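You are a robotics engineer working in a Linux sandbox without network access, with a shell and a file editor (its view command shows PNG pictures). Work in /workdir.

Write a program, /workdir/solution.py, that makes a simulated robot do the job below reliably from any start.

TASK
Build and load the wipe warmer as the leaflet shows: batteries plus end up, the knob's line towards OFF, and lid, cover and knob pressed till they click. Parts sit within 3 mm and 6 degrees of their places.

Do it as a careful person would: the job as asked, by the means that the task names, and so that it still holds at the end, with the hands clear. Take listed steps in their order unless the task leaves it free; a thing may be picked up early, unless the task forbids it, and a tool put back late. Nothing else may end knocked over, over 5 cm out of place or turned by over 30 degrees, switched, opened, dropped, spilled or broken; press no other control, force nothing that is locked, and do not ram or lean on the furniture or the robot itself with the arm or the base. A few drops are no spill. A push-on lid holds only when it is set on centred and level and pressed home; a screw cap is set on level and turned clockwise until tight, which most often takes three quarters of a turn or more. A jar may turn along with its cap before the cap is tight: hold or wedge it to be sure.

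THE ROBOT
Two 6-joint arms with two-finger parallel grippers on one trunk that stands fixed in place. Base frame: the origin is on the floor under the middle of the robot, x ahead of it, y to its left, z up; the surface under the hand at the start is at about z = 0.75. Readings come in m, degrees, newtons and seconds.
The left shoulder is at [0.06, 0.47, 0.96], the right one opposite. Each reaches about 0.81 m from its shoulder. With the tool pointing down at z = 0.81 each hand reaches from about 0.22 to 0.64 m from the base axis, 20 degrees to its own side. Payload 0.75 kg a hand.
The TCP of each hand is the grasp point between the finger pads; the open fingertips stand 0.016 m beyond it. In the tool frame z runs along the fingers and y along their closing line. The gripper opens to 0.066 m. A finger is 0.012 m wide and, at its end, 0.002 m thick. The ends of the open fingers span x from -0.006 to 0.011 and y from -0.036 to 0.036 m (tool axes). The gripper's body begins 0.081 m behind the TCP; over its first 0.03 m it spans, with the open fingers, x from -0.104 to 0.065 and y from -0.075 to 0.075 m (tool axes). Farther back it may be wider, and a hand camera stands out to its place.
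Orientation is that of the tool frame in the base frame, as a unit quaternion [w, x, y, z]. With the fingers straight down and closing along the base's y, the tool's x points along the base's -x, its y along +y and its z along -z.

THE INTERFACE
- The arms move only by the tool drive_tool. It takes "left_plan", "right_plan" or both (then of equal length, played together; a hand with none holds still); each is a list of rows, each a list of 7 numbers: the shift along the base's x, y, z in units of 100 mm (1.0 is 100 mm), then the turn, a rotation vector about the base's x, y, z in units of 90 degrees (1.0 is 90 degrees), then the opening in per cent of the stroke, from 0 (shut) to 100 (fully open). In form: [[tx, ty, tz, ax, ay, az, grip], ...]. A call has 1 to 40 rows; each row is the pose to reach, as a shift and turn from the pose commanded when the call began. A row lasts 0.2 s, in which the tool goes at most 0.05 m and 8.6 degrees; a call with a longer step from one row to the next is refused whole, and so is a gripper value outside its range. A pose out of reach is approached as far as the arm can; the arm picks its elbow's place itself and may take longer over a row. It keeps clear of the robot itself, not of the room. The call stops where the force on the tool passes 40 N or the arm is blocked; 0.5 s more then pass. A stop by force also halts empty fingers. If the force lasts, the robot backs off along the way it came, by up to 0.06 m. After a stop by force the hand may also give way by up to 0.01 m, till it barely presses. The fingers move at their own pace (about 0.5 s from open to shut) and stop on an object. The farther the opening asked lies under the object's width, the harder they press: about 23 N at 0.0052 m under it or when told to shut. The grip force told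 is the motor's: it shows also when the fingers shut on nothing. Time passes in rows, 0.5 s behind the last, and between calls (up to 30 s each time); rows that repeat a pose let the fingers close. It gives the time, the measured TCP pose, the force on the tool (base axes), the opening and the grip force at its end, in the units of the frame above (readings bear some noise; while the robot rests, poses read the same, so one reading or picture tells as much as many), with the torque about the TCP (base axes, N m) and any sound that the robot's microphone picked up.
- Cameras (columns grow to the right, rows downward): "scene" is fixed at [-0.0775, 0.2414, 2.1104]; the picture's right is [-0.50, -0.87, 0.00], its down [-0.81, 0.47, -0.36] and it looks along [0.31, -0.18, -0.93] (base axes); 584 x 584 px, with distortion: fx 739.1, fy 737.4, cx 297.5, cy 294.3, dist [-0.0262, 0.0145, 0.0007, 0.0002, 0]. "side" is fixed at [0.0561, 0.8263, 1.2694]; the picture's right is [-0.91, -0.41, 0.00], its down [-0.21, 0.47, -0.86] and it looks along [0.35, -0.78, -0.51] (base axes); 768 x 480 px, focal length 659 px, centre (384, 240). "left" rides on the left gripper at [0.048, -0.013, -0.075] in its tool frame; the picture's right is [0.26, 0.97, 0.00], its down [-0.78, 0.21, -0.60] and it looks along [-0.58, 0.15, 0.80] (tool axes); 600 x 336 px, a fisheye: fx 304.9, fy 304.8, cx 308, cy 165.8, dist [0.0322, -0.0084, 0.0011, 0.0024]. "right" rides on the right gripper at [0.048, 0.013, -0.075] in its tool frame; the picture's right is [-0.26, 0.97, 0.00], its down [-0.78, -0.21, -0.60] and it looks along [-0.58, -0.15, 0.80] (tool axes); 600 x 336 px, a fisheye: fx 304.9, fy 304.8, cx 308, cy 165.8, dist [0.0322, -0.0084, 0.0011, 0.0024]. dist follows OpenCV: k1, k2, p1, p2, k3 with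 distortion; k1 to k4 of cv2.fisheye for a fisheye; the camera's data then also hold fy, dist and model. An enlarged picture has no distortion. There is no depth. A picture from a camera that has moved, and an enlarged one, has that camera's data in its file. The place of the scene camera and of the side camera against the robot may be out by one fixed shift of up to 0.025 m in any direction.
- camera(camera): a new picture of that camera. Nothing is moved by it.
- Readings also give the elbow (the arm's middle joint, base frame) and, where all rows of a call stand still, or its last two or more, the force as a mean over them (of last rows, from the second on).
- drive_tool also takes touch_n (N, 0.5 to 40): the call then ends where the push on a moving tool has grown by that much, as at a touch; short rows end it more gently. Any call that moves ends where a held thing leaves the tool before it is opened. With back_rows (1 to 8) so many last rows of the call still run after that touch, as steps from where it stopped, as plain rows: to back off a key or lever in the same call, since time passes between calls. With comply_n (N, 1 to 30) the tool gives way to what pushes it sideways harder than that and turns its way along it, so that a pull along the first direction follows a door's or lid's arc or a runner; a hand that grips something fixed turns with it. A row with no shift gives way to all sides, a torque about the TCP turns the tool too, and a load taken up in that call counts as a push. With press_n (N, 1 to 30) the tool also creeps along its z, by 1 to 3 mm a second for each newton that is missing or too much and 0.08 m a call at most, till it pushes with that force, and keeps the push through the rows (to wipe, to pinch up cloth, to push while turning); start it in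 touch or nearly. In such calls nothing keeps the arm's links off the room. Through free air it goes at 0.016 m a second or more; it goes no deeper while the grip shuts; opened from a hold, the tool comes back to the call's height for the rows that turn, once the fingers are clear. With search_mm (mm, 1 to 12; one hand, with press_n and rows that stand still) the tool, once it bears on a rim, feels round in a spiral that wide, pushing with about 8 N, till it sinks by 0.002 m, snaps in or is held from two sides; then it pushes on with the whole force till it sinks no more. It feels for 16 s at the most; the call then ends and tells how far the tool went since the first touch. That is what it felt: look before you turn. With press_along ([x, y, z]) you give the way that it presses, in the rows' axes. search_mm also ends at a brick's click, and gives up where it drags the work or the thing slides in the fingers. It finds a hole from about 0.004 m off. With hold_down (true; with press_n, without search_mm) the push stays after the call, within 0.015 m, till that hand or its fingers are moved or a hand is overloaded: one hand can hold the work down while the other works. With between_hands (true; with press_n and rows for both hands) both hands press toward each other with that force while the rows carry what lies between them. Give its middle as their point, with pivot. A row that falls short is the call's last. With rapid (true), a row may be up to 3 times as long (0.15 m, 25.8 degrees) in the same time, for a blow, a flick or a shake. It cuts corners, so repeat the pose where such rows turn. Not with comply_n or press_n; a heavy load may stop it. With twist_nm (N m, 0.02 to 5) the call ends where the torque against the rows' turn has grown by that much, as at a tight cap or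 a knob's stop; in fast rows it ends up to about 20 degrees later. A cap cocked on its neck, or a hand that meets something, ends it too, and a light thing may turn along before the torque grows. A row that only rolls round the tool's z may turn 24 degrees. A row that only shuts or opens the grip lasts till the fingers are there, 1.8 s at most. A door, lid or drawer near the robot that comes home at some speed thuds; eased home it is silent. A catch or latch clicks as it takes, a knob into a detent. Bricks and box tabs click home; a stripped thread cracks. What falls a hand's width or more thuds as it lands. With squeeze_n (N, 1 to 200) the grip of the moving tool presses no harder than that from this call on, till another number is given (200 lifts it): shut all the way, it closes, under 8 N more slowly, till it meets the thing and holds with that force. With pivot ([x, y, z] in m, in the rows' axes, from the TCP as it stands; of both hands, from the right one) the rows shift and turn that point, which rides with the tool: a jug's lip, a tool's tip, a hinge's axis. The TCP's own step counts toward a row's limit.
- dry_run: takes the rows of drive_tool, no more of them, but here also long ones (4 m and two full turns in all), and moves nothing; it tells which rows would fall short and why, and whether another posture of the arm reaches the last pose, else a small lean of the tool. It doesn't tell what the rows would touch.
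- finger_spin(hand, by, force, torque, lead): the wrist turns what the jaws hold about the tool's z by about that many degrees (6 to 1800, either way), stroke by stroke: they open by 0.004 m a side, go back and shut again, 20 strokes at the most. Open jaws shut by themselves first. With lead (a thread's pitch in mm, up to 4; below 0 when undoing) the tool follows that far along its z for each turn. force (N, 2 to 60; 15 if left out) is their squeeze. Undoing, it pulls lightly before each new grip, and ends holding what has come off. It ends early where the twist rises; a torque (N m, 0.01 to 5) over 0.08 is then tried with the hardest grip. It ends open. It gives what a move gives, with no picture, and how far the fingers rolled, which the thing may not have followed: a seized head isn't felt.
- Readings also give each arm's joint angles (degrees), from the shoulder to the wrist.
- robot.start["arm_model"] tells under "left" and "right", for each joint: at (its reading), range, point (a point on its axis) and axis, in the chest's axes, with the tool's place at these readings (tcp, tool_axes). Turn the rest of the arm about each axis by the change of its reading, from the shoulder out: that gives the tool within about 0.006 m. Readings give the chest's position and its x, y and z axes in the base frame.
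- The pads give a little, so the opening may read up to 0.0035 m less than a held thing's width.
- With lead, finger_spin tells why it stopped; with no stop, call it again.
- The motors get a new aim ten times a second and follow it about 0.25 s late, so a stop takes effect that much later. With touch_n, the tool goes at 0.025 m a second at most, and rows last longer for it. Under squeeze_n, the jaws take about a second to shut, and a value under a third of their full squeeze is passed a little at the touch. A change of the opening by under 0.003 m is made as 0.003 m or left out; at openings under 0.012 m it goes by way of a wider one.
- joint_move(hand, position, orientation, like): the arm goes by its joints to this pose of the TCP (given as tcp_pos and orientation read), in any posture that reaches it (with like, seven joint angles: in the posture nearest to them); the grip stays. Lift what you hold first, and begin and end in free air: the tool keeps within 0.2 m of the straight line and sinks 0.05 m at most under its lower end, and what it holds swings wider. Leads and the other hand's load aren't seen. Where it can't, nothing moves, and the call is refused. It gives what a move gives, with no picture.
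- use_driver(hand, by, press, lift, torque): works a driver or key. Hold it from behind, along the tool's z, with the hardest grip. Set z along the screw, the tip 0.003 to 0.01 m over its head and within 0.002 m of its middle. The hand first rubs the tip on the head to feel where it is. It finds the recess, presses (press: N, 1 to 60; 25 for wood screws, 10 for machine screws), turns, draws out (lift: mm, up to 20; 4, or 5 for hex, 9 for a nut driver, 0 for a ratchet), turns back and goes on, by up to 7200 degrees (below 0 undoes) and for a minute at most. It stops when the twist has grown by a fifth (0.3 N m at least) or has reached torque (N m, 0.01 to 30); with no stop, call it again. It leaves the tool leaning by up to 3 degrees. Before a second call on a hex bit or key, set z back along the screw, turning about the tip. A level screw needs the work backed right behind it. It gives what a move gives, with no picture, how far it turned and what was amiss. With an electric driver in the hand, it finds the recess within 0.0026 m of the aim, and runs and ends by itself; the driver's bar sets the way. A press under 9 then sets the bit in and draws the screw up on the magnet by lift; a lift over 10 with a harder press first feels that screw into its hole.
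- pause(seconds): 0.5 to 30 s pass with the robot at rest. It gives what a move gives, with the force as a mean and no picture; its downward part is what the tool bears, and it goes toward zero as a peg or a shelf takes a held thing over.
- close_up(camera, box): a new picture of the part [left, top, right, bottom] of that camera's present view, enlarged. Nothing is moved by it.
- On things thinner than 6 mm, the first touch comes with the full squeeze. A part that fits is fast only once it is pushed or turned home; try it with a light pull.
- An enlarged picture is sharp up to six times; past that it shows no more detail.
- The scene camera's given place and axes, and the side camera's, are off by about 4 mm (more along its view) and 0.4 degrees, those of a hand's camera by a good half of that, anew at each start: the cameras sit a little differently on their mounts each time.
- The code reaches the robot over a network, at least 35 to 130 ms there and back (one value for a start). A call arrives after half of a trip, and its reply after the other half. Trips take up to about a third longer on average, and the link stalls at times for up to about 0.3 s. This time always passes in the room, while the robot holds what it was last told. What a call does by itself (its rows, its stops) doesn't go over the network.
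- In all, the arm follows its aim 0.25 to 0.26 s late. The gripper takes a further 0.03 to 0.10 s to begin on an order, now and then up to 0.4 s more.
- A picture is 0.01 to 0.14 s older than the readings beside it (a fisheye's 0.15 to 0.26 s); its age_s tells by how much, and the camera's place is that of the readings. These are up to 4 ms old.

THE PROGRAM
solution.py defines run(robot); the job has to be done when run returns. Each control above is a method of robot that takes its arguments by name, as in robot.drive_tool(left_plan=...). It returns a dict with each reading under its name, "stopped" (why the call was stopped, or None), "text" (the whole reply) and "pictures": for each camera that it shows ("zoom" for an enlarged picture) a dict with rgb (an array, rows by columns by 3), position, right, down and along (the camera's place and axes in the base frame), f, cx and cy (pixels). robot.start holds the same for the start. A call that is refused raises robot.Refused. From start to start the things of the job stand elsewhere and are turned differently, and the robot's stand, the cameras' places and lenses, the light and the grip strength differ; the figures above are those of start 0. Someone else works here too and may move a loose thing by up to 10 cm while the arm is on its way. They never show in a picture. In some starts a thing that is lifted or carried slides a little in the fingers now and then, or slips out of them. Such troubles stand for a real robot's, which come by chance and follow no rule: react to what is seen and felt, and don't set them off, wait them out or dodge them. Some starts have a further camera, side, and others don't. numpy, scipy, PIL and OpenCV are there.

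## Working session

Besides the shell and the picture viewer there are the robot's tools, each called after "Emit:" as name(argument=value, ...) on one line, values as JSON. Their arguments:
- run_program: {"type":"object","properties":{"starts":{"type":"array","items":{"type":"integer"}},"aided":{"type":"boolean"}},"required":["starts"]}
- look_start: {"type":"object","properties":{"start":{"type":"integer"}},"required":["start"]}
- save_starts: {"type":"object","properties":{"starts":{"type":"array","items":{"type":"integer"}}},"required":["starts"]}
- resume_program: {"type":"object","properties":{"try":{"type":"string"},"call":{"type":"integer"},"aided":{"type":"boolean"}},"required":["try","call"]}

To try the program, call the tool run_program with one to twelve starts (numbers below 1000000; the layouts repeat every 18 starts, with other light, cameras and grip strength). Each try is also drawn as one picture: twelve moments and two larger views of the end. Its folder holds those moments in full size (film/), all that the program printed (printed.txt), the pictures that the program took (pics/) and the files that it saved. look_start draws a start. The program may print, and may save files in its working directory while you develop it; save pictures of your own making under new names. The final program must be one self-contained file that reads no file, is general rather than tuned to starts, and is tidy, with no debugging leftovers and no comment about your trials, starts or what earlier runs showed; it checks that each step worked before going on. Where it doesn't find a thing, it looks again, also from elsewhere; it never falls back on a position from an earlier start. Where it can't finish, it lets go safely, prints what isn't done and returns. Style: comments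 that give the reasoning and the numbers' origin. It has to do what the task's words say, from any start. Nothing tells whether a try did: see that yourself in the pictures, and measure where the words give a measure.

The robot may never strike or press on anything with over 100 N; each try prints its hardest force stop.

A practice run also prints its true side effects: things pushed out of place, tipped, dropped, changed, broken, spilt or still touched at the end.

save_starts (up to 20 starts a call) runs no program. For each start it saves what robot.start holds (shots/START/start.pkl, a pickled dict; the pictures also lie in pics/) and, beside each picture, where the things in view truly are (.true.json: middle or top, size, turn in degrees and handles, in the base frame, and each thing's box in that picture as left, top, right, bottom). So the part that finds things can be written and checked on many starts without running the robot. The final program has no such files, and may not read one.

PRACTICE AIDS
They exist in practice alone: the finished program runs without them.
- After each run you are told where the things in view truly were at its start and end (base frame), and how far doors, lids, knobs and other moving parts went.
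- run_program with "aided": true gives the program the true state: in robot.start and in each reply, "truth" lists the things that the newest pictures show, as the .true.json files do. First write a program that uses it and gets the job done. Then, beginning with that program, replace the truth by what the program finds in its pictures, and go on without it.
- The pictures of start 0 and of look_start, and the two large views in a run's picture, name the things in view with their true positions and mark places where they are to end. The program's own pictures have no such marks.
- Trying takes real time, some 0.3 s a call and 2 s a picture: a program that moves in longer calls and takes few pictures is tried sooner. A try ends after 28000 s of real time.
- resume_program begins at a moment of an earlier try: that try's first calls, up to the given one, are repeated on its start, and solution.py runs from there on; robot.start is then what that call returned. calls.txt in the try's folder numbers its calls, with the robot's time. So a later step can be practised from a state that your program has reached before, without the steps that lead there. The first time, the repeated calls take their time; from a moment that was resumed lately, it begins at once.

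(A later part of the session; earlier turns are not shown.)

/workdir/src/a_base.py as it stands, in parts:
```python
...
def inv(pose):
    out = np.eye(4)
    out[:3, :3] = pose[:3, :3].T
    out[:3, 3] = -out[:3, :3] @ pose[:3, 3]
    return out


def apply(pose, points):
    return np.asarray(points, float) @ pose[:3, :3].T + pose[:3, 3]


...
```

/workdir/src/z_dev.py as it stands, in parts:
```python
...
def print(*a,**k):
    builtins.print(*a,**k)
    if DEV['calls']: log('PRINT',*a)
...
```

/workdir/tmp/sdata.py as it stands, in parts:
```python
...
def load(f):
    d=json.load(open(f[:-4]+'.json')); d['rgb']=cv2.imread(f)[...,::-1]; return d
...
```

```bash
cd /workdir && cat src/m_transfer.py src/p_job.py; cat src/z_dev.py
```

```text
# ----------------------------------------------------------------------------
# One part's way from where it lies to its seat.
# ----------------------------------------------------------------------------

CLICK_PUSHES = (10, 16, 22, 27, 32)      # N; a catch takes 2 to 25, and the robot stops at 40


class Transfer:
    def __init__(self, bench, part, grasp, seat):
        self.bench, self.part, self.grasp = bench, part, grasp
        self.arm, self.kind = grasp.arm, part.kind
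        self.seat = seat @ turn(z=grasp.twist)
        self.origin = part.pose
        self.held = inv(grasp.pose)       # the part in the tool frame
        self.arm.heard = ""

    def approach(self):
        """Look at the part from just above; tell whether it lies as the grasp was planned for."""
        arm, part = self.arm, self.part
        arm.opening = FULL_OPENING
        arm.travel(shift(z=60) @ part.pose @ self.grasp.pose, self.bench.clear)
        self.bench.see_part(arm.look(), part, (8, 8, 8, 5, 5, 4) if part.astray else (6, 6, 2, 0.7, 0.7, 3), 120)
        change, self.origin = between(self.origin, part.pose), part.pose
        return norm(change[:3]) < 15 and norm(change[3:]) < 12

    def take(self):
        arm, kind = self.arm, self.kind
        goal = self.part.pose @ self.grasp.pose
        arm.straddle(goal, self.grasp.width, kind.shape.size[2] - kind.tips)
        self.bench.see_part(arm.look(), self.part, (2, 2, 2, 0.7, 0.7, 3))
        held = inv(arm.tool) @ self.part.pose
        miss = apply(held, kind.tips * UP) - apply(self.held, kind.tips * UP)
        if norm(miss) > 6:
            raise Trouble(f"the {kind.name} is not between the fingers")
        if norm(miss) > 2.5:
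            arm.settle(self.part.pose @ self.grasp.pose, TIP, 1.2, tries=2)
            held = inv(arm.tool) @ self.part.pose
        self.held = shift(y=-apply(held, kind.tips * UP)[1]) @ held      # the fingers centre it
        arm.seize(self.grasp.width)
        arm.go(shift(z=60) @ goal, pace=15)
        if not arm.holds(self.grasp.width):
            raise Trouble(f"the {kind.name} has slipped")

    def see_held(self, view, sigma, reaches):
        """Find the part in the fingers. It can slide and swing between them, so if need be look wider."""
        tool, shape = self.arm.tool, self.kind.shape
        guess, tips = tool @ self.held, tool @ shift(*TIP)
        best = fit_edges(view, shape, guess, spread(sigma, tips, guess), reaches=reaches)
        # Mostly it slides straight down. Edges behind it can feign a swing, so that has to fit clearly better.
        for slip, margin in (((1, 0.6, 5, 0.7, 1, 1.5), 0.03), ((5, 0.6, 5, 1, 10, 4), 0.1)):
            if best.score < 0.9:
                far = best_fit(view, shape, guess, spread(slip, tips, guess), (), 16, (12, 6, 3))
                dev(None, 'far', None, best.score, far.score, between(self.held, inv(tool) @ far.pose))  #DEV
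                best = far if far.score > best.score + margin else best
        dev(view, 'held', [(self.kind.shape, best.pose)], best.score, best.support, between(self.held, inv(tool) @ best.pose), self.arm.width)  #DEV
        if best.score < 0.6 or not self.arm.holds(self.grasp.width):
            raise Trouble(f"the {self.kind.name} is not in the fingers as it should be")
        self.part.pose = by_pointer(view, shape, best.pose)
        self.held = inv(tool) @ self.part.pose

    def over(self, height, aside=(0, 0)):
        """The tool's pose that holds the part so high over its seat."""
        return self.bench.housing.pose @ self.seat @ shift(*aside, height) @ inv(self.held)

    def height(self, point=None):
        """How high the part's foot, or another point of the tool frame, is over the seat."""
        point = self.held[:3, 3] if point is None else point
        return apply(inv(self.bench.housing.pose @ self.seat) @ self.arm.tool, point)[2]

    def see_both(self, doubt):
        """One picture shows both part and housing, so the arm's errors drop out."""
        view, yaw = self.arm.look(), 80 / self.kind.shape.size.max()
        self.see_held(view, doubt * np.array([0.6, 0.3, 0.6, 0.5, 0.8, yaw]), (int(5 * doubt), 5, 3))
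        self.bench.see_housing(view, apply(self.seat, self.kind.mouth * UP),
                               doubt * np.array([1.2, 1.2, 1, 0.3, 0.3, 0.4]))

    def aim(self, gap, doubt):
        """Look, and bring the part to a gap over its hole."""
        arm, mouth = self.arm, self.kind.mouth
        self.see_both(doubt)
        if (norm(arm.chain.wrist(self.over(mouth + 4))) > FREE_STRETCH
                or room(self.over(self.kind.drop), arm.width, self.bench.obstacles(self.part)) <= -0.5):
            raise Trouble(f"the {self.kind.name} can't be set in as it is held")
        arm.go(self.over(mouth + gap), pace=6)

    def enter(self):
        """Get the part's foot into its hole.

        The play is about 1 mm, as large as the joints' stick and slip. So the
        part is set down lightly, and if it stays on the rim it is lifted and
        set down again, each time a little farther out along a spiral.
        """
        arm, mouth = self.arm, self.kind.mouth
        maybe_drop(self)  #DEV
        arm.travel(self.over(mouth + 24), self.bench.clear + self.kind.tips)
        self.aim(9, 2.5)
        for hop in range(9):
            if hop % 3 == 0:
                self.aim(5, 1.0)
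            aside = 0.7 * np.sqrt(max(0, hop - 1)) * np.array([np.cos(2.4 * hop), np.sin(2.4 * hop)])
            arm.settle(self.over(mouth + 4, aside), self.held[:3, 3], 1.0)
            arm.go(self.over(mouth - 6, aside), pace=2.5, free=False)
            dev(None, 'hop', None, hop, (inv(self.bench.housing.pose @ self.seat) @ arm.tool @ self.held)[:3, 3] - mouth * UP, arm.force, truth(self.kind))  #DEV
            if self.height() < mouth - 2.7:
                return
            arm.go(self.over(mouth + 6), pace=4)
        raise Trouble(f"the {self.kind.name} stays on the rim of its place")

    def lower(self):
        arm, kind = self.arm, self.kind
        # The arm pushes with 1.2 N for each mm that it is held back, so a stage is 15 mm at most.
        start = self.height()
        for goal in np.linspace(start, kind.drop, int(abs(start - kind.drop) / 15) + 2)[1:]:
            arm.go(self.over(goal or -3), pace=5, free=False)
            dev(None, 'down', None, self.height(), arm.force, truth(kind))  #DEV
            if not arm.press((6, 12), lambda: self.height() < goal + 3.5):
                raise Trouble(f"the {kind.name} sticks {self.height():.0f} mm over its seat")
        if kind.clicks and not arm.clicked():
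            self.trim()
            arm.press(CLICK_PUSHES, arm.clicked)
        arm.release(kind.shape.size[2] - kind.tips + 12)

    def trim(self):
        """A click is for good, so look once more before it; the fluted knob can roll in the fingers."""
        for _ in range(4):
            self.see_both(1.0)
            miss = between(self.bench.housing.pose @ self.seat, self.part.pose)
            dev(None, 'trim', None, miss, truth(self.kind))  #DEV
            if norm(miss[:2]) > 4:
                break
            if abs(miss[5]) < 2 or self.arm.clicked():
                return
            self.arm.go(self.over(1.5), self.over(-1), pace=3, free=False)
        raise Trouble(f"the {self.kind.name} does not stand true in its place")

    def press_home(self):
        """Shut fingertips press on the part's top, until it clicks or is felt to be down."""
        arm, kind = self.arm, self.kind
        top, upright = kind.shape.size[2], arm.tool
        corner = TIP - (np.clip(5 * upright[2, 0], -1, 1) * TIP_WIDTH / 2, 0, 0)    # the lower one, if it leans

        def at(height):
            spot = apply(self.bench.housing.pose @ self.seat, (top + height) * UP)
            return shift(*spot - apply(upright, corner)) @ upright

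        def down():
            return self.height(corner) < top + 2.5

        arm.grip(0)
        arm.go(at(kind.drop + 6), at(-2.5), pace=5, free=False)
        dev(None, 'tamp', None, self.height(corner) - top, arm.force, truth(kind))  #DEV
        home = arm.press(CLICK_PUSHES, arm.clicked) if kind.clicks else arm.press((6, 12, 20), down)
        arm.go(at(kind.drop + 15), pace=12)
        if not home:
            raise Trouble(f"the {kind.name} does not go home")

    def inspect(self):
        """Look whether the part sits in its place now that the hand is off it; if in doubt, from higher up."""
        arm, bench = self.arm, self.bench
        for rise in (10, 45, 80):
            arm.go(*arm.raised(arm.tool, bench.clear + rise) or [arm.tool])
            arm.grip(FULL_OPENING)
            view = arm.look()
            self.part.pose = bench.housing.pose @ self.seat
            bench.see_housing(view, apply(self.seat, self.kind.shape.middle), (2, 2, 2, 0.5, 0.5, 1))
            if bench.sits(view, self.part, self.seat):
                return
        raise Trouble(f"the {self.kind.name} does not sit in its place")

    def put_back(self):
        """Lay a part that is still in the fingers down where it came from."""
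        arm = self.arm
        if arm.opening == 0 and arm.width > 1.5 and not arm.clicked():
            tool = self.origin @ self.grasp.pose
            edges = self.kind.shape.edges[:, :3]
            sunk = apply(self.origin, edges)[:, 2].min() - apply(tool @ self.held, edges)[:, 2].min()
            arm.go(*arm.raised(arm.tool, self.bench.clear) or [arm.tool], pace=8, free=False)
            arm.travel(shift(z=sunk + 25) @ tool, self.bench.clear + self.kind.tips + sunk)
            arm.go(shift(z=sunk) @ tool, pace=5, free=False)
            arm.release(40)

    def bring(self):
        try:
            self.take()
            self.enter()
            self.lower()
        except Trouble:
            self.put_back()
            raise

    def lodged(self):
        """After a failure and a new survey: whether the part is in its hole and can't be taken out again."""
        for part in self.bench.parts:
            place = (inv(self.bench.housing.pose @ self.seat) @ part.pose)[:3, 3]
            if part.kind is self.kind and norm(place[:2]) < 6 and place[2] < 10 + self.kind.drop / 2:
                self.part = part
                if self.kind.drop:
                    return True
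        return self.kind.clicks and self.arm.clicked()

    def come_back(self):
        self.arm.opening = FULL_OPENING
        self.arm.travel(self.over(self.kind.mouth + 30), self.bench.clear)
        self.bench.see_housing(self.arm.look(), self.seat[:3, 3], (3, 3, 2, 0.5, 0.5, 1))

    def finish(self):
        if self.kind.drop or self.kind.clicks and not self.arm.clicked():
            self.press_home()
        self.inspect()


def slide_housing(bench, grasp, path):
    """Drag the housing along the path. The hand leads the gripped spot; twisting it trims the housing's yaw."""
    arm, housing = grasp.arm, bench.housing
    spot = apply(grasp.pose, TIP)
    arm.opening = FULL_OPENING
    arm.travel(shift(z=60) @ housing.pose @ grasp.pose, bench.clear)
    bench.see_housing(arm.look(), spot, (3, 3, 2, 0.5, 0.5, 1))
    arm.straddle(housing.pose @ grasp.pose, grasp.width, 14)
    bench.see_housing(arm.look(), spot, (1, 1, 1, 0.3, 0.3, 0.5))
    arm.seize(grasp.width)
    grip, lag = inv(levelled(housing.pose, bench.level)) @ arm.tool, 0.0

    def leading(angle):
        return shift(*spot) @ turn(z=angle) @ shift(*-spot) @ grip

    def haul(goal):
        last = arm.tool
        arm.haul(goal @ leading(np.clip(lag, -SLIDE_LAG, SLIDE_LAG)))
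        view = arm.look()
        # The spot has gone with the fingers; the yaw lies between the old one and the goal's.
        pivot = shift(*apply(housing.pose, spot))
        halfway = pivot @ turn(z=between(housing.pose, goal)[5] / 2) @ inv(pivot) @ housing.pose
        housing.pose = shift(*apply(arm.tool, TIP) - apply(last, TIP)) @ halfway
        bench.see_housing(view, spot, (1.5, 1.5, 1.5, 0.5, 0.5, 3))
        return yaw_of(inv(housing.pose) @ arm.tool @ inv(grip))

    def distance(goal):
        return norm((apply(goal, spot) - apply(housing.pose, spot))[:2])

    goals = [levelled(goal, bench.level) for goal in path]
    pulls = 0
    while pulls < 7:
        while len(goals) > 1 and distance(goals[0]) < 20:
            goals, pulls = goals[1:], 0
        if distance(goals[0]) < 8 or abs(between(housing.pose, goals[0])[5]) > 25:
            break
        lag, pulls = haul(goals[0]), pulls + 1
        dev(None, 'haul', None, len(goals), housing.pose[:2, 3], yaw_of(housing.pose), between(housing.pose, goals[0])[[0, 1, 5]], lag, arm.width, arm.force, arm.chain.solve(arm.command) - arm.joints)  #DEV
    arm.go(levelled(housing.pose, bench.level) @ grip, pace=8, free=False)
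    arm.release(60)
    arm.grip(FULL_OPENING)
    bench.see_housing(arm.look(), spot, (3, 3, 2, 1, 1, 3))


# ----------------------------------------------------------------------------
# The job.
# ----------------------------------------------------------------------------

ATTEMPTS = 5          # for each step
EASY_COST = 2.5       # for a step that costs no more, sliding the housing is not thought about


class Job:
    def __init__(self, robot):
        self.arms = [Arm(robot, "left"), Arm(robot, "right")]
        self.bench = Bench(robot)
        self.steps = STEPS            # those still to do
        self.transfer = None          # the latest attempt at the present step

    def park(self, but=None):
        for arm in self.arms:
            if arm is not but:
                arm.park(self.bench.clear)

    def let_go(self):
        """Free the hands from whatever they are at, and take them away."""
        for arm in self.arms:
            for _ in range(3):
                try:
                    if arm.opening == 0 and not arm.parked:
                        arm.release(20)
                    arm.park(self.bench.clear)
                    break
                except Trouble as trouble:
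                    print(f"While withdrawing the {arm.side} hand: {trouble}")

    def calibrate(self):
        bench = self.bench
        bench.find_large_things()
        before = bench.housing.pose
        calibration = Calibration(bench, self.arms)
        for arm in self.arms:
            calibration.measure(arm)
            self.park()
        by_hands = bench.housing.pose
        dev(None, 'calibrated', None, calibration.worst, self.arms[0].offsets, self.arms[1].offsets, between(before, by_hands))  #DEV
        # All this holds only if the housing stood still meanwhile.
        if calibration.worst > 15 or not bench.housing_shows_at(before, 0.7):
            raise Trouble("the views of the housing do not agree")
        error = by_hands[:3, 3] - before[:3, 3]
        bench.scene_error += error
        bench.housing.pose, bench.table.pose[2, 3] = by_hands, by_hands[2, 3]
        for thing in bench.leaflets + bench.trays:
            thing.pose = levelled(shift(*error) @ thing.pose, bench.level)

    # -- Finding the parts ---------------------------------------------------

    def missing(self):
        kinds = [kind for kind, _ in self.steps]
        for part in self.bench.parts:
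            kinds.remove(part.kind)
        return kinds

    def hand_view(self, target, distance, spin=0.0):
        arm = min(self.arms, key=lambda arm: norm(target - arm.chain.shoulder))
        self.park(but=arm)
        arm.opening = FULL_OPENING
        arm.travel(viewpoint(arm, target, distance, spin), self.bench.clear)
        return arm.look()

    def further_views(self):
        """Views in which to hunt for a part, each with the middle of its ground and the heights to try."""
        bench = self.bench
        housing, trays = bench.housing.pose[:3, 3], [tray.pose[:3, 3] for tray in bench.trays]
        grid = [bench.table.pose[:3, 3] + (x, y, 0) for x in (-130, 150) for y in (0, -380, 380)]
        on_housing, on_table = (0, 20, 40, 60, 75), (TRAY_FLOOR, 20)
        yield self.hand_view(housing + RIM_Z * UP, 240), housing, on_housing
        for middle in trays:
            yield self.hand_view(middle, 300), middle, on_table
        for middle in grid:
            yield bench.scene(middle, 260), middle, (0,)
        yield bench.scene(housing, 230), housing, on_housing

    def find_parts(self):
        bench = self.bench
        bench.parts = []
        wanted, finds = self.missing(), []
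        for tray in bench.trays:
            finds += bench.find_parts(bench.scene(tray.pose[:3, 3], 230), tray.pose[:3, 3], wanted)
        bench.parts = strongest(finds, wanted, 0.72)
        dev(None, 'found', None, [k.name for k in self.missing()], min((f.score for k, f in finds if any(f.pose is p.pose for p in bench.parts)), default=0), len(bench.trays), len(bench.leaflets))  #DEV
        dev(None, 'loose', None, loose(self.steps[0][0]))  #DEV
        if self.missing():
            bench.parts += [replace(part, astray=True) for part in self.hunt_for(self.missing())]

    def hunt_for(self, wanted):
        """Take view after view, until the wanted parts show beyond doubt."""
        bench, finds = self.bench, []
        known = bench.parts + [Thing(kind, bench.housing.pose @ seat) for kind, seat in STEPS[:-len(self.steps)]]
        for view, middle, heights in self.further_views():
            mark = len(finds)  #DEV
            finds += [(kind, fit) for kind in dict.fromkeys(wanted)
                      for fit in hunt(view, kind, middle, 220, bench.obstacles(), heights)
                      if not any(map(Thing(kind, fit.pose).coincides, known))]
            top = sorted(finds[mark:], key=lambda f: -f[1].score)[:3]  #DEV
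            dev(view, 'hunt', [(k.shape, f.pose) for k, f in top[:1]], [(round(f.score, 2), f.pose[:3, 3], round(tilt_of(f.pose))) for k, f in top])  #DEV
            save_case(view, wanted, middle, heights, bench, self.steps)  #DEV
            if len(strongest(finds, wanted, 0.85)) == len(wanted):
                break
        return strongest(finds, wanted, 0.65)

    # -- The steps -----------------------------------------------------------

    def choose(self, whim):
        """The part and the grasp for the next step; the housing is slid first where that pays."""
        bench, kind = self.bench, self.steps[0][0]
        for slides_left in (4, 3, 2, 1, 0):
            bench.housing.pose = levelled(bench.housing.pose, bench.level)
            ahead = choices_ahead(bench, self.arms, self.steps)
            if not ahead or ahead[0].part.kind is not kind:
                raise Trouble(f"no {kind.name} was found")
            # The lid covers the housing's walls, so before it goes on all later steps count.
            costs = [choices.least(bench.housing.pose[None])[0] for choices in (ahead if kind is LID else ahead[:1])]
            plan = slides_left and max(costs) > EASY_COST and plan_slide(bench, self.arms, ahead)
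            if not plan:
                break
            dev(None, '== slide', None, plan[0].arm.side, apply(plan[0].pose, TIP), 180 - tilt_of(plan[0].pose), between(bench.housing.pose, plan[1][-1]))  #DEV
            self.park(but=plan[0].arm)
            slide_housing(bench, *plan)
        grasp = ahead[0].best(bench.housing.pose, whim)
        dev(None, '=====', None, kind.name, grasp.arm.side, grasp.cost, 180 - tilt_of(grasp.pose), grasp.width)  #DEV
        if np.isinf(grasp.cost):
            raise Trouble(f"neither arm can bring the {kind.name} to its place")
        return ahead[0].part, grasp

    def step(self, attempt):
        bench, (kind, seat) = self.bench, self.steps[0]
        if attempt:
            bench.find_large_things()
        if attempt or not bench.parts:
            self.find_parts()
        if self.transfer and self.transfer.lodged():
            self.park(but=self.transfer.arm)
            self.transfer.come_back()
        else:
            for _ in range(3):
                self.transfer = Transfer(bench, *self.choose(max(0, attempt - 1)), seat)
                self.park(but=self.transfer.arm)
                if self.transfer.approach():
                    break
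            self.transfer.bring()
        self.transfer.finish()
        bench.parts = [part for part in bench.parts if part is not self.transfer.part]
        bench.housing.kind.shape.add(kind.shape, seat[:3, 3], 1.0 if kind.clicks else 0.4)
        self.steps, self.transfer = self.steps[1:], None

    def persist(self, title, action):
        """Try until the action works; after a failure the hands withdraw and everything is looked at anew."""
        for attempt in range(ATTEMPTS):
            try:
                action(attempt)
                return True
            except Trouble as trouble:
                print(f"{title}, attempt {attempt + 1}: {trouble}")
                self.let_go()
        return False

    def do(self):
        for arm in self.arms:
            arm.start_up()
        going = self.persist("Calibration", lambda attempt: self.calibrate())
        while going and self.steps:
            going = self.persist(self.steps[0][0].name.capitalize(), self.step)
        self.let_go()
        if self.steps:
            print("Not done, these are not in:", ", ".join(kind.name for kind, _ in self.steps))
        else:
            print("The wipe warmer is built and loaded.")


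def run(robot):
    robot = Spy(robot)  #DEV
    Job(robot).do()
    finale(robot)  #DEV


import pickle, time, builtins
np.set_printoptions(precision=1, suppress=True, linewidth=250, legacy='1.25') if np.__version__>='2' else np.set_printoptions(precision=1, suppress=True, linewidth=250)
NM={'warmer housing':HOUSING,'heater plate':HEATER,'twin tub':TUB,'wipe stack':STACK,'press plate':PLATE,'warmer lid':LID,'battery':BATTERY,'battery cover':COVER,'heat knob':KNOB,'parts tray':TRAY,'wipe warmer leaflet':LEAFLET}
DEV={'n':0,'t':0,'truth':{},'calls':0,'pics':0,'t0':time.time()}
def log(*a): builtins.print(*a,file=open('log.txt','a'))
def print(*a,**k):
    builtins.print(*a,**k)
    if DEV['calls']: log('PRINT',*a)
def tpose(t): return flat(t['centre'][0]*1e3,t['centre'][1]*1e3,t['foot_top_z'][0]*1e3,t['yaw'])@shift(y=-96*('leaflet' in t['name']))
class Spy:
    def __init__(s,r): s.r=r; s.start=r.start; s.Refused=r.Refused
    def __getattr__(s,name):
        def call(**kw):
            if name=='drive_tool' and 'open' in DEV:
                k,o=DEV.pop('open')
                for row in list(kw.values())[0][k:]: row[6]=float(min(100,o))
            r=getattr(s.r,name)(**kw); DEV['calls']+=1; DEV['t']=r.get('t',DEV['t']); DEV['pics']+=name in('close_up','camera')
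            if r.get('truth'): DEV['truth']=r['truth']
            extra=[x for x in r['text'].split('\n') if x and not x.startswith(('left_','right_','left joints','right joints','chest','t:','stops so far'))]
            if extra and name not in('close_up','camera'): log('   !!',DEV['calls'],extra)
            return r
        return call
def truth(kind):
    T=DEV['truth']; H=[t for t in T if t['name']=='warmer housing']; P=[t for t in T if NM.get(t['name']) is kind]
    if not H or not P: return ''
    if kind is HOUSING: return 'T%s %s %s'%(H[0]['centre'],H[0]['yaw'],H[0]['tilt'])
    out=[np.r_[(inv(tpose(H[0]))@tpose(t))[:3,3],wrap(t['yaw']-H[0]['yaw']),t['tilt']] for t in P]
    return 'T'+' '.join(str(o) for o in out if norm(o[:2])<130)
def dev(view,tag,items,*info):
    name=''
    if view is not None:
        DEV['n']+=1; name='v%03d'%DEV['n']
        im=view.rgb[...,::-1].copy(); im[view.free==0,0]=90
        for s,p in items:
            for q in Edges(view,s,p).pixel: cv2.circle(im,tuple((q*16).astype(int)),10,(0,0,255),-1,cv2.LINE_AA,4)
        cv2.putText(im,name+tag,(5,20),0,.6,(0,255,255),2); cv2.imwrite(f'{name}_{tag}.jpg',im)
        pickle.dump((name,tag,DEV['calls'],view.pose,cv2.imencode('.png',view.free)[1],[p for s,p in items]),open('views.pkl','ab'))
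    log(' '.join(' '.join(['c%d'%DEV['calls'],'%.0fs'%DEV['t'],name,tag]+[('%.2f'%v if isinstance(v,(float,np.floating)) else str(v)) for v in info]).split()))
def finale(robot):
    robot.close_up(camera='scene',box=[146,146,438,438]); log('real',time.time()-DEV['t0'])
DROP=0.5
import os
RNG=np.random.default_rng(int(''.join(c for c in os.path.basename(os.getcwd()) if c.isdigit()) or 0)); DROPPED=set()
def maybe_drop(tr):
    key=tuple(tr.seat[:3,3])
    if key in DROPPED: return
    DROPPED.add(key)
    if RNG.random()<DROP: DEV['drop']=True
_send=Arm.send
def send(arm,aims):
    if not DEV.pop('drop',0): return _send(arm,aims)
    k=int(RNG.integers(0,min(37,len(aims)-1))); DEV['open']=(k,(arm.width+7)/.66)
    _send(arm,aims[:k+3]); arm.grip(0); log('DROPPED at row',k,'of',len(aims))
    raise Trouble('injected drop')
Arm.send=send
def loose(kind):
    return [(np.array(t['centre'])*1e3,t['yaw'],t['tilt']) for t in DEV['truth'] if NM.get(t['name']) is kind]
def save_case(view,wanted,middle,heights,bench,steps):
    pickle.dump(dict(name='v%03d'%DEV['n'],wanted=[k.name for k in wanted],middle=middle,heights=heights,left=len(steps),housing=bench.housing.pose,table=bench.table.pose,
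        things=[(t.kind.name,t.pose) for t in bench.leaflets+bench.trays+bench.parts],truth=DEV['truth']),open('cases.pkl','ab'))
```

```bash
cd /workdir && ls runs | tail -30; cat rv.py mont.py sub.py; grep -n -E "=====|PRINT|DROPPED|held|loose|found|hunt" runs/016_start103/log.txt | cut -c1-220 | tail -70
```

```text
011_start29
011_start30
011_start32
011_start34
011_start35
012_start44
012_start50
013_start44
014_start56
014_start62
014_start63
014_start68
015_start72
015_start73
015_start75
015_start76
015_start77
015_start78
015_start79
015_start82
015_start83
015_start84
015_start85
015_start89
016_start103
016_start105
016_start106
016_start107
016_start93
016_start95
"""dev: reload the views of a run"""
import pickle,glob,json,cv2,numpy as np,functools
import solution as S
@functools.lru_cache(None)
def recs(run):
    out={};f=open(f'runs/{run}/views.pkl','rb')
    while True:
        try: r=pickle.load(f); out[r[0]]=r
        except EOFError: return out
@functools.lru_cache(None)
def thumbs(run):
    fs=sorted(glob.glob(f'runs/{run}/pics/*_zoom.png'))
    return fs,np.array([cv2.resize(cv2.imread(f)[...,1],(150,150),interpolation=cv2.INTER_AREA) for f in fs]).astype(int)
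def view(run,name):
    r=recs(run)[name]; fs,th=thumbs(run)
    o=cv2.resize(cv2.imread(f'runs/{run}/{name}_{r[1]}.jpg')[...,1],(150,150),interpolation=cv2.INTER_AREA)
    f=fs[np.minimum(np.abs(th-o),8).sum((1,2)).argmin()]
    j=json.load(open(f[:-3]+'json')); j['rgb']=cv2.imread(f)[...,::-1]
    v=S.View(j,r[3]); v.free=cv2.imdecode(r[4],0); v.file=f
    return v,r[5]
def lines(run): return open(f'runs/{run}/log.txt').read().splitlines()
import sys, cv2, numpy as np
def mont(files, out, cols=2, scale=1.0):
    ims=[cv2.imread(f) if isinstance(f,str) else f for f in files]
    ims=[cv2.resize(i,None,fx=scale,fy=scale,interpolation=cv2.INTER_AREA if scale<1 else cv2.INTER_CUBIC) for i in ims]
    h=max(i.shape[0] for i in ims); w=max(i.shape[1] for i in ims)
    rows=(len(ims)+cols-1)//cols
    M=np.zeros((rows*h,cols*w,3),np.uint8)
    for k,i in enumerate(ims):
        r,c=divmod(k,cols); M[r*h:r*h+i.shape[0],c*w:c*w+i.shape[1]]=i
    cv2.imwrite(out,M)
if __name__=='__main__':
    mont(sys.argv[4:],sys.argv[1],int(sys.argv[2]),float(sys.argv[3]))
def sub(f,a,b):
    import glob
    f=glob.glob('/workdir/src/'+f+'*.py')[0]; s=open(f).read(); assert s.count(a)==1,(f,a,s.count(a)); open(f,'w').write(s.replace(a,b))
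12:c25 65s found [] 0.82 2 1
13:c25 65s loose [(array([401., 319., 767.]), -95.0, 0)]
14:c25 65s ===== heater plate left 0.57 5.00 5
17:c33 101s v013 held 0.92 101.05 [-0.2 -0.1 -0.3 -0.1 0.4 -0. ] 4.30
19:c35 103s v015 held 0.94 102.64 [-0. -0. -0.1 0.1 -0. -0.1] 4.30
28:c47 122s ===== twin tub left 0.69 5.00 15.20
33:c56 143s v021 held 0.90 331.49 [ 0.6 -0.1 4.9 0.1 0.2 0.2] 14.20
35:c58 145s v023 held 0.91 337.17 [-0. -0. -0. 0. -0. -0.] 14.20
44:c70 164s ===== wipe stack left 0.82 0.00 53
47:DROPPED at row 11 of 13
48:PRINT Wipe stack, attempt 1: injected drop
50:c86 192s found ['wipe stack'] 0.94 2 1
51:c86 192s loose [(array([409., 42., 781.]), -95.0, 0), (array([528., 174., 769.]), -95.0, 0)]
52:c88 218s v030 hunt [(0.97, array([413.7, 36.7, 766.2]), 0), (0.95, array([415.3, 43.7, 748.3]), 4), (0.94, array([410.4, 28.3, 787.5]), 3)]
53:c88 218s ===== wipe stack left 0.84 0.00 53
56:c97 251s v033 held 0.93 95.74 [ 0. -0. -0.5 0.2 0.3 0.2] 51.80
58:PRINT Wipe stack, attempt 2: the wipe stack can't be set in as it is held
60:c108 270s found ['wipe stack'] 0.95 2 1
61:c108 270s loose [(array([409., 42., 781.]), -95.0, 0), (array([529., 176., 769.]), -95.0, 0)]
62:c110 295s v036 hunt [(0.98, array([413.6, 36. , 766.8]), 1), (0.94, array([416. , 43.8, 748. ]), 2), (0.91, array([410.5, 28.1, 787.2]), 3)]
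63:c110 295s ===== wipe stack left 0.84 0.00 53
66:c120 330s v039 held 0.99 101.70 [ 0.3 0.3 -0.5 -0.4 0.3 0. ] 51.80
68:PRINT Wipe stack, attempt 3: the wipe stack can't be set in as it is held
70:c131 349s found ['wipe stack'] 0.94 2 1
71:c131 349s loose [(array([409., 42., 781.]), -95.0, 0), (array([528., 177., 769.]), -95.0, 0)]
72:c133 374s v042 hunt [(0.98, array([413. , 36. , 766.8]), 0), (0.95, array([415.4, 43.7, 748.4]), 3), (0.95, array([532.2, 166. , 759. ]), 2)]
73:c133 374s ===== wipe stack left 1.51 5.00 53
76:c142 407s v045 held 0.92 86.69 [-0. 0. -0.6 0.2 0.2 -0.1] 51.80
78:PRINT Wipe stack, attempt 4: the wipe stack can't be set in as it is held
80:c153 426s found ['wipe stack'] 0.94 2 1
81:c153 426s loose [(array([409., 42., 781.]), -95.0, 0), (array([529., 178., 769.]), -95.0, 0)]
82:c155 451s v048 hunt [(0.98, array([413.1, 35.9, 766.6]), 0), (0.95, array([415.4, 43.8, 747.2]), 2), (0.92, array([410. , 28. , 787.2]), 3)]
83:c155 451s ===== wipe stack left 1.44 0.00 53
86:c164 490s v051 held 0.98 101.27 [ 0. -0.1 -0.5 -0. 0.2 0.2] 51.80
88:PRINT Wipe stack, attempt 5: the wipe stack can't be set in as it is held
89:PRINT Not done, these are not in: wipe stack, wipe stack, press plate, press plate, lid, battery, battery, battery cover, knob
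```

```bash
cd /workdir && sed -n 1,12p runs/016_start103/log.txt | cut -c1-250; sed -n 40,58p runs/016_start103/log.txt | cut -c1-250; python3 mont.py tmp/m.png 2 0.8 runs/016_start103/v029_*.jpg runs/016_start103/v030_*.jpg runs/016_start103/v033_*.jpg runs/016_start103/v034_*.jpg; python3 - <<'E'
import pickle,numpy as np,solution as S
f=open('runs/016_start103/cases.pkl','rb');c=pickle.load(f)
print(c['housing'], [ (t['name'],t['centre'],t['yaw']) for t in c['truth'] if 'housing' in t['name']])
print(S.apply(S.inv(c['housing']),[413.7,36.7,766.2]))
E
```

```text
c4 5s v001 findh [0.89, 0.57, 0.33, 0.54]
c6 19s v002 cal 0.88 507.20 [0.1 0.5 1.3]
c8 25s v003 cal 0.91 473.33 [0. 0.5 1.6]
c10 29s v004 cal 0.92 497.46 [0.1 0.5 1.4]
c12 33s v005 cal 0.92 600.81 [0.1 0.5 1.3]
c15 45s v006 cal 0.92 500.82 [-1.7 1.4 0.6]
c17 49s v007 cal 0.93 593.74 [-1.8 1.4 0.8]
c19 53s v008 cal 0.90 536.07 [-1.7 1.4 0.6]
c21 57s v009 cal 0.85 491.24 [-1.8 1.3 0.8]
c22 65s calibrated 2.89 [ 0.5 0.3 0. -2.4 -2.6 -0.9] [-0.8 0.3 -0.1 -0.5 0.5 1.4] [ 9.6 8.3 -10.6 0.1 -0.1 -0.9]
c23 65s v010 still 0.90 [ 0. -0. 0. -0. 0. 0.]
c25 65s found [] 0.82 2 1
c63 154s down 10.38 [-0.3 -0.2 0.9] T[-38. -0.7 21. 0. 0. ]
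c64 156s down 0.40 [ 1.9 -4.1 9.4] T[-38. -0.7 12. 0. 0. ]
c70 164s v025 hous 0.96 512.72 [0.3 0.2 0.2 0. 0. 0. ]
c70 164s v026 sits 0.90 343.13 [-0. -0.2 -0.1 -0.4 0.6 -0. ] T[-38. -0.7 12. 0. 0. ]
c70 164s ===== wipe stack left 0.82 0.00 53
c72 170s v027 part 1.00 111.27 [ 0.3 -1.5 2.4 -0.1 -0.4 -1. ]
c74 174s v028 part 1.00 106.56 [-0.4 -0.5 0.1 -0.3 -0. 0.1]
DROPPED at row 11 of 13
PRINT Wipe stack, attempt 1: injected drop
c84 192s v029 findh [0.86, 0.37, 0.59, 0.49]
c86 192s found ['wipe stack'] 0.94 2 1
c86 192s loose [(array([409., 42., 781.]), -95.0, 0), (array([528., 174., 769.]), -95.0, 0)]
c88 218s v030 hunt [(0.97, array([413.7, 36.7, 766.2]), 0), (0.95, array([415.3, 43.7, 748.3]), 4), (0.94, array([410.4, 28.3, 787.5]), 3)]
c88 218s ===== wipe stack left 0.84 0.00 53
c91 240s v031 part 1.00 111.35 [-0.6 -1.6 1.1 -0.1 -0.4 -1. ]
c93 243s v032 part 1.00 107.00 [ 0. -0.4 0.4 -0.2 -0.1 0.1]
c97 251s v033 held 0.93 95.74 [ 0. -0. -0.5 0.2 0.3 0.2] 51.80
c97 251s v034 hous 0.90 269.51 [-0.9 -0.8 -0.5 -0.1 -0.1 -1. ]
PRINT Wipe stack, attempt 2: the wipe stack can't be set in as it is held
[[ -0.1   1.    0.  409. ]
 [ -1.   -0.1   0.  -36.3]
 [  0.   -0.    1.  747.1]
 [  0.    0.    0.    1. ]] [('warmer housing', [0.404, -0.032, 0.788], -94.0)]
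[-73.   -0.5  19.5]
```

View /workdir/tmp/m.png

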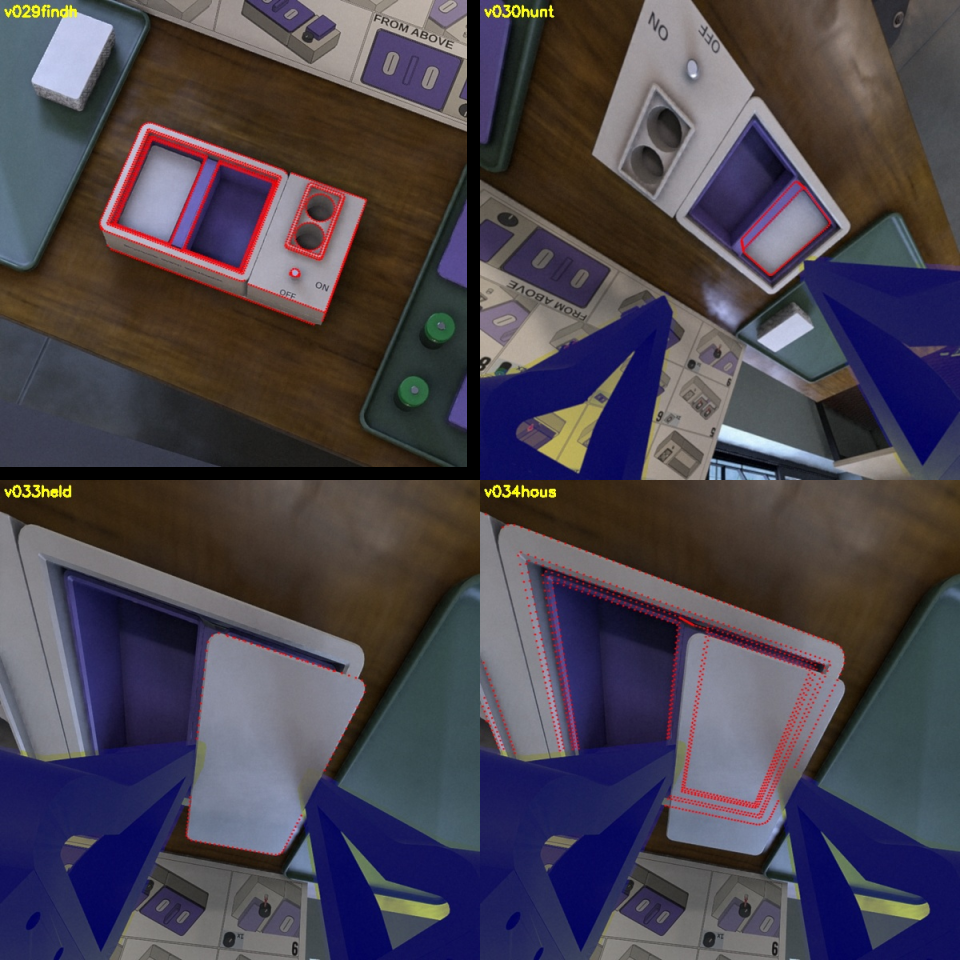

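```bash
cd /workdir && for r in 105 93 95 106; do echo "#### $r"; grep -E "=====|PRINT|DROPPED|loose|hunt| part " runs/016_start$r/log.txt | sed 's/array//g' | cut -c1-200 | awk '/DROPPED/{buf=""} {buf=buf"\n"$0} END{print buf}' | head -19; done
```

```text
#### 105

DROPPED at row 20 of 29
PRINT Twin tub, attempt 1: injected drop
c81 218s loose [(([396., 146., 805.]), 155.0, 34)]
c81 218s ===== twin tub left 0.36 0.00 15.20
c83 244s v026 part 0.47 184.68 [-36.6 -32. -5.2 -18.7 11.2 2.1]
PRINT Twin tub, attempt 2: the twin tub is not where it was expected
c88 254s loose [(([396., 146., 805.]), 155.0, 34)]
c88 254s ===== twin tub left 0.37 0.00 15.20
c90 280s v028 part 0.54 213.06 [ -2.9 -31. -1.1 -7.3 1.7 7.1]
PRINT Twin tub, attempt 3: the twin tub is not where it was expected
c95 289s loose [(([396., 146., 805.]), 155.0, 34)]
c95 289s ===== twin tub left 0.69 5.00 15.20
c97 317s v030 part 0.58 229.14 [ -1.2 -30.8 -1.8 -14.5 2.2 7.1]
PRINT Twin tub, attempt 4: the twin tub is not where it was expected
c102 326s loose [(([396., 146., 805.]), 155.0, 34)]
c102 326s ===== twin tub left 0.54 5.00 15.20
c104 352s v032 part 0.46 217.60 [-24.5 -3. 0.4 -10.4 20.9 -1.5]
PRINT Twin tub, attempt 5: the twin tub is not where it was expected
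#### 93

DROPPED at row 15 of 20
PRINT Heater plate, attempt 1: injected drop
c42 122s loose [(([380., 35., 802.]), -66.0, 31)]
c44 152s v014 hunt [(0.7, ([379.9, 36.8, 812.1]), 4), (0.69, ([389.3, 14.1, 811.2]), 1), (0.69, ([388.7, 23. , 829.9]), 3)]
c47 172s v015 hunt [(0.65, ([ 491.7, -292.4, 750.2]), 1)]
c50 184s v016 hunt [(0.61, ([465.4, 528.6, 765.9]), 1), (0.58, ([471.4, 539.4, 754.9]), 2)]
c51 184s v017 hunt []
c52 184s v018 hunt [(0.32, ([ 151.7, -229.6, 747.7]), 1), (0.29, ([ 151.5, -159.8, 747.6]), 0)]
c53 184s v019 hunt [(0.7, ([481.9, 305.2, 751.9]), 16), (0.65, ([483. , 300.8, 751. ]), 6)]
c54 184s v020 hunt []
c55 184s v021 hunt [(0.52, ([ 717.2, -489.3, 748.5]), 5), (0.47, ([ 716.6, -493.3, 749.6]), 2), (0.44, ([ 713.6, -482.6, 749. ]), 2)]
c56 184s v022 hunt []
c57 184s v023 hunt [(0.75, ([376.4, 26.5, 825.1]), 4), (0.73, ([381. , 26.4, 814.6]), 5), (0.73, ([391.3, 24.2, 786.7]), 7)]
c57 184s ===== heater plate left 0.54 0.00 5
c59 221s v024 part 0.81 158.96 [ 3.7 2. -3.2 2.3 0.1 -0.4]
c61 224s v025 part 0.55 96.02 [ 0.3 -0.1 0.6 -0.2 0.8 -0.1]
PRINT Heater plate, attempt 2: the heater plate is not where it was expected
c66 231s loose [(([380., 35., 802.]), -66.0, 31)]
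#### 95

DROPPED at row 9 of 18
PRINT Heater plate, attempt 1: injected drop
c92 171s loose [(([428., 172., 797.]), -99.0, 0)]
c94 200s v031 hunt [(0.89, ([569.8, 132.8, 759.8]), 2), (0.88, ([457.5, 154.4, 747.3]), 2), (0.88, ([569.2, 132.1, 760.5]), 2)]
c94 200s ===== heater plate left 0.39 5.00 5
c97 221s v032 part 0.61 107.76 [ 9.7 -1.6 10.8 4.9 10.2 1.5]
PRINT Heater plate, attempt 2: the heater plate is not where it was expected
c102 229s loose [(([428., 172., 797.]), -99.0, 0)]
c104 257s v034 hunt [(0.88, ([457.5, 154.2, 748.6]), 2), (0.87, ([393.7, -28.8, 821.5]), 4), (0.86, ([455.7, 150.6, 752.3]), 2)]
c104 257s ===== heater plate left 0.39 5.00 5
c107 278s v035 part 0.61 106.63 [ 8.6 -1.5 11.4 5.3 9.7 2. ]
PRINT Heater plate, attempt 3: the heater plate is not where it was expected
c112 286s loose [(([428., 172., 797.]), -99.0, 0)]
c114 314s v037 hunt [(0.9, ([570.5, 135.1, 759.7]), 2), (0.88, ([569.6, 134.1, 760.8]), 2), (0.87, ([568.8, 133.2, 761.7]), 2)]
c114 314s ===== heater plate left 0.68 10.00 5
c117 336s v038 part 0.58 79.72 [10.4 -2.5 2. -0.5 0.4 -1.1]
PRINT Heater plate, attempt 4: the heater plate is not where it was expected
c122 344s loose [(([428., 172., 797.]), -99.0, 0)]
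#### 106

DROPPED at row 11 of 16
PRINT Battery, attempt 1: injected drop
c253 558s loose [(([535., -67., 763.]), -78.0, 90), (([ 356., -174., 779.]), -88.0, 0)]
c255 578s v081 hunt [(0.64, ([ 353.7, -162.3, 770.6]), 4), (0.54, ([ 356. , -148.5, 771.8]), 2), (0.45, ([ 308.4, -145.6, 823.1]), 90)]
c257 586s v082 hunt [(0.24, ([601.3, 201.9, 766.1]), 91), (0.2, ([592.3, 208. , 783.2]), 92)]
c260 596s v083 hunt [(0.55, ([ 356.2, -179.7, 771.7]), 19), (0.34, ([ 409.5, -169.5, 789.1]), 89), (0.31, ([ 409.1, -164.3, 764.5]), 90)]
c261 596s v084 hunt [(0.68, ([509.3, -71.3, 743.6]), 7), (0.66, ([503. , -69.1, 749. ]), 2), (0.44, ([507.5, -23.9, 757.5]), 90)]
c262 596s v085 hunt [(0.16, ([ 422.1, -393.2, 760.2]), 90), (0.0, ([ 320.4, -208.8, 760.7]), 90), (0.0, ([ 259. , -318.9, 760.4]), 90)]
c263 596s v086 hunt [(0.15, ([555.3, 381. , 760.7]), 91), (0.07, ([283.2, 386.4, 764.1]), 98)]
c264 596s v087 hunt [(0.61, ([504.2, -69.4, 747.3]), 2), (0.52, ([511.1, -76.4, 745.6]), 12), (0.42, ([510.7, -23.4, 756.8]), 90)]
c265 596s v088 hunt [(0.23, ([ 429.2, -392.7, 760.6]), 89), (0.2, ([ 495. , -384.5, 759.9]), 89), (0.17, ([ 414.1, -393.3, 760.3]), 90)]
c266 596s v089 hunt [(0.15, ([555.3, 380.9, 760.5]), 92), (0.14, ([522.6, 179.6, 760.2]), 88)]
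c267 596s v090 hunt [(0.97, ([ 348.3, -171.3, 768.9]), 1), (0.96, ([ 344.4, -167.3, 786.8]), 2), (0.92, ([ 345.4, -168.1, 817.3]), 18)]
c267 596s ===== battery right 1.50 10.00 26
c269 614s v091 part 0.96 18.60 [ 3.9 -3.7 -14.6 0.8 -0.3 0. ]
c269 614s ===== battery right 1.35 10.00 26
c271 619s v092 part 0.97 38.12 [ 1.9 -0.5 -4.1 -0.4 0.3 -0. ]
c273 622s v093 part 0.92 57.76 [-0.3 -0.2 1.3 0.3 0.3 -0.1]
```

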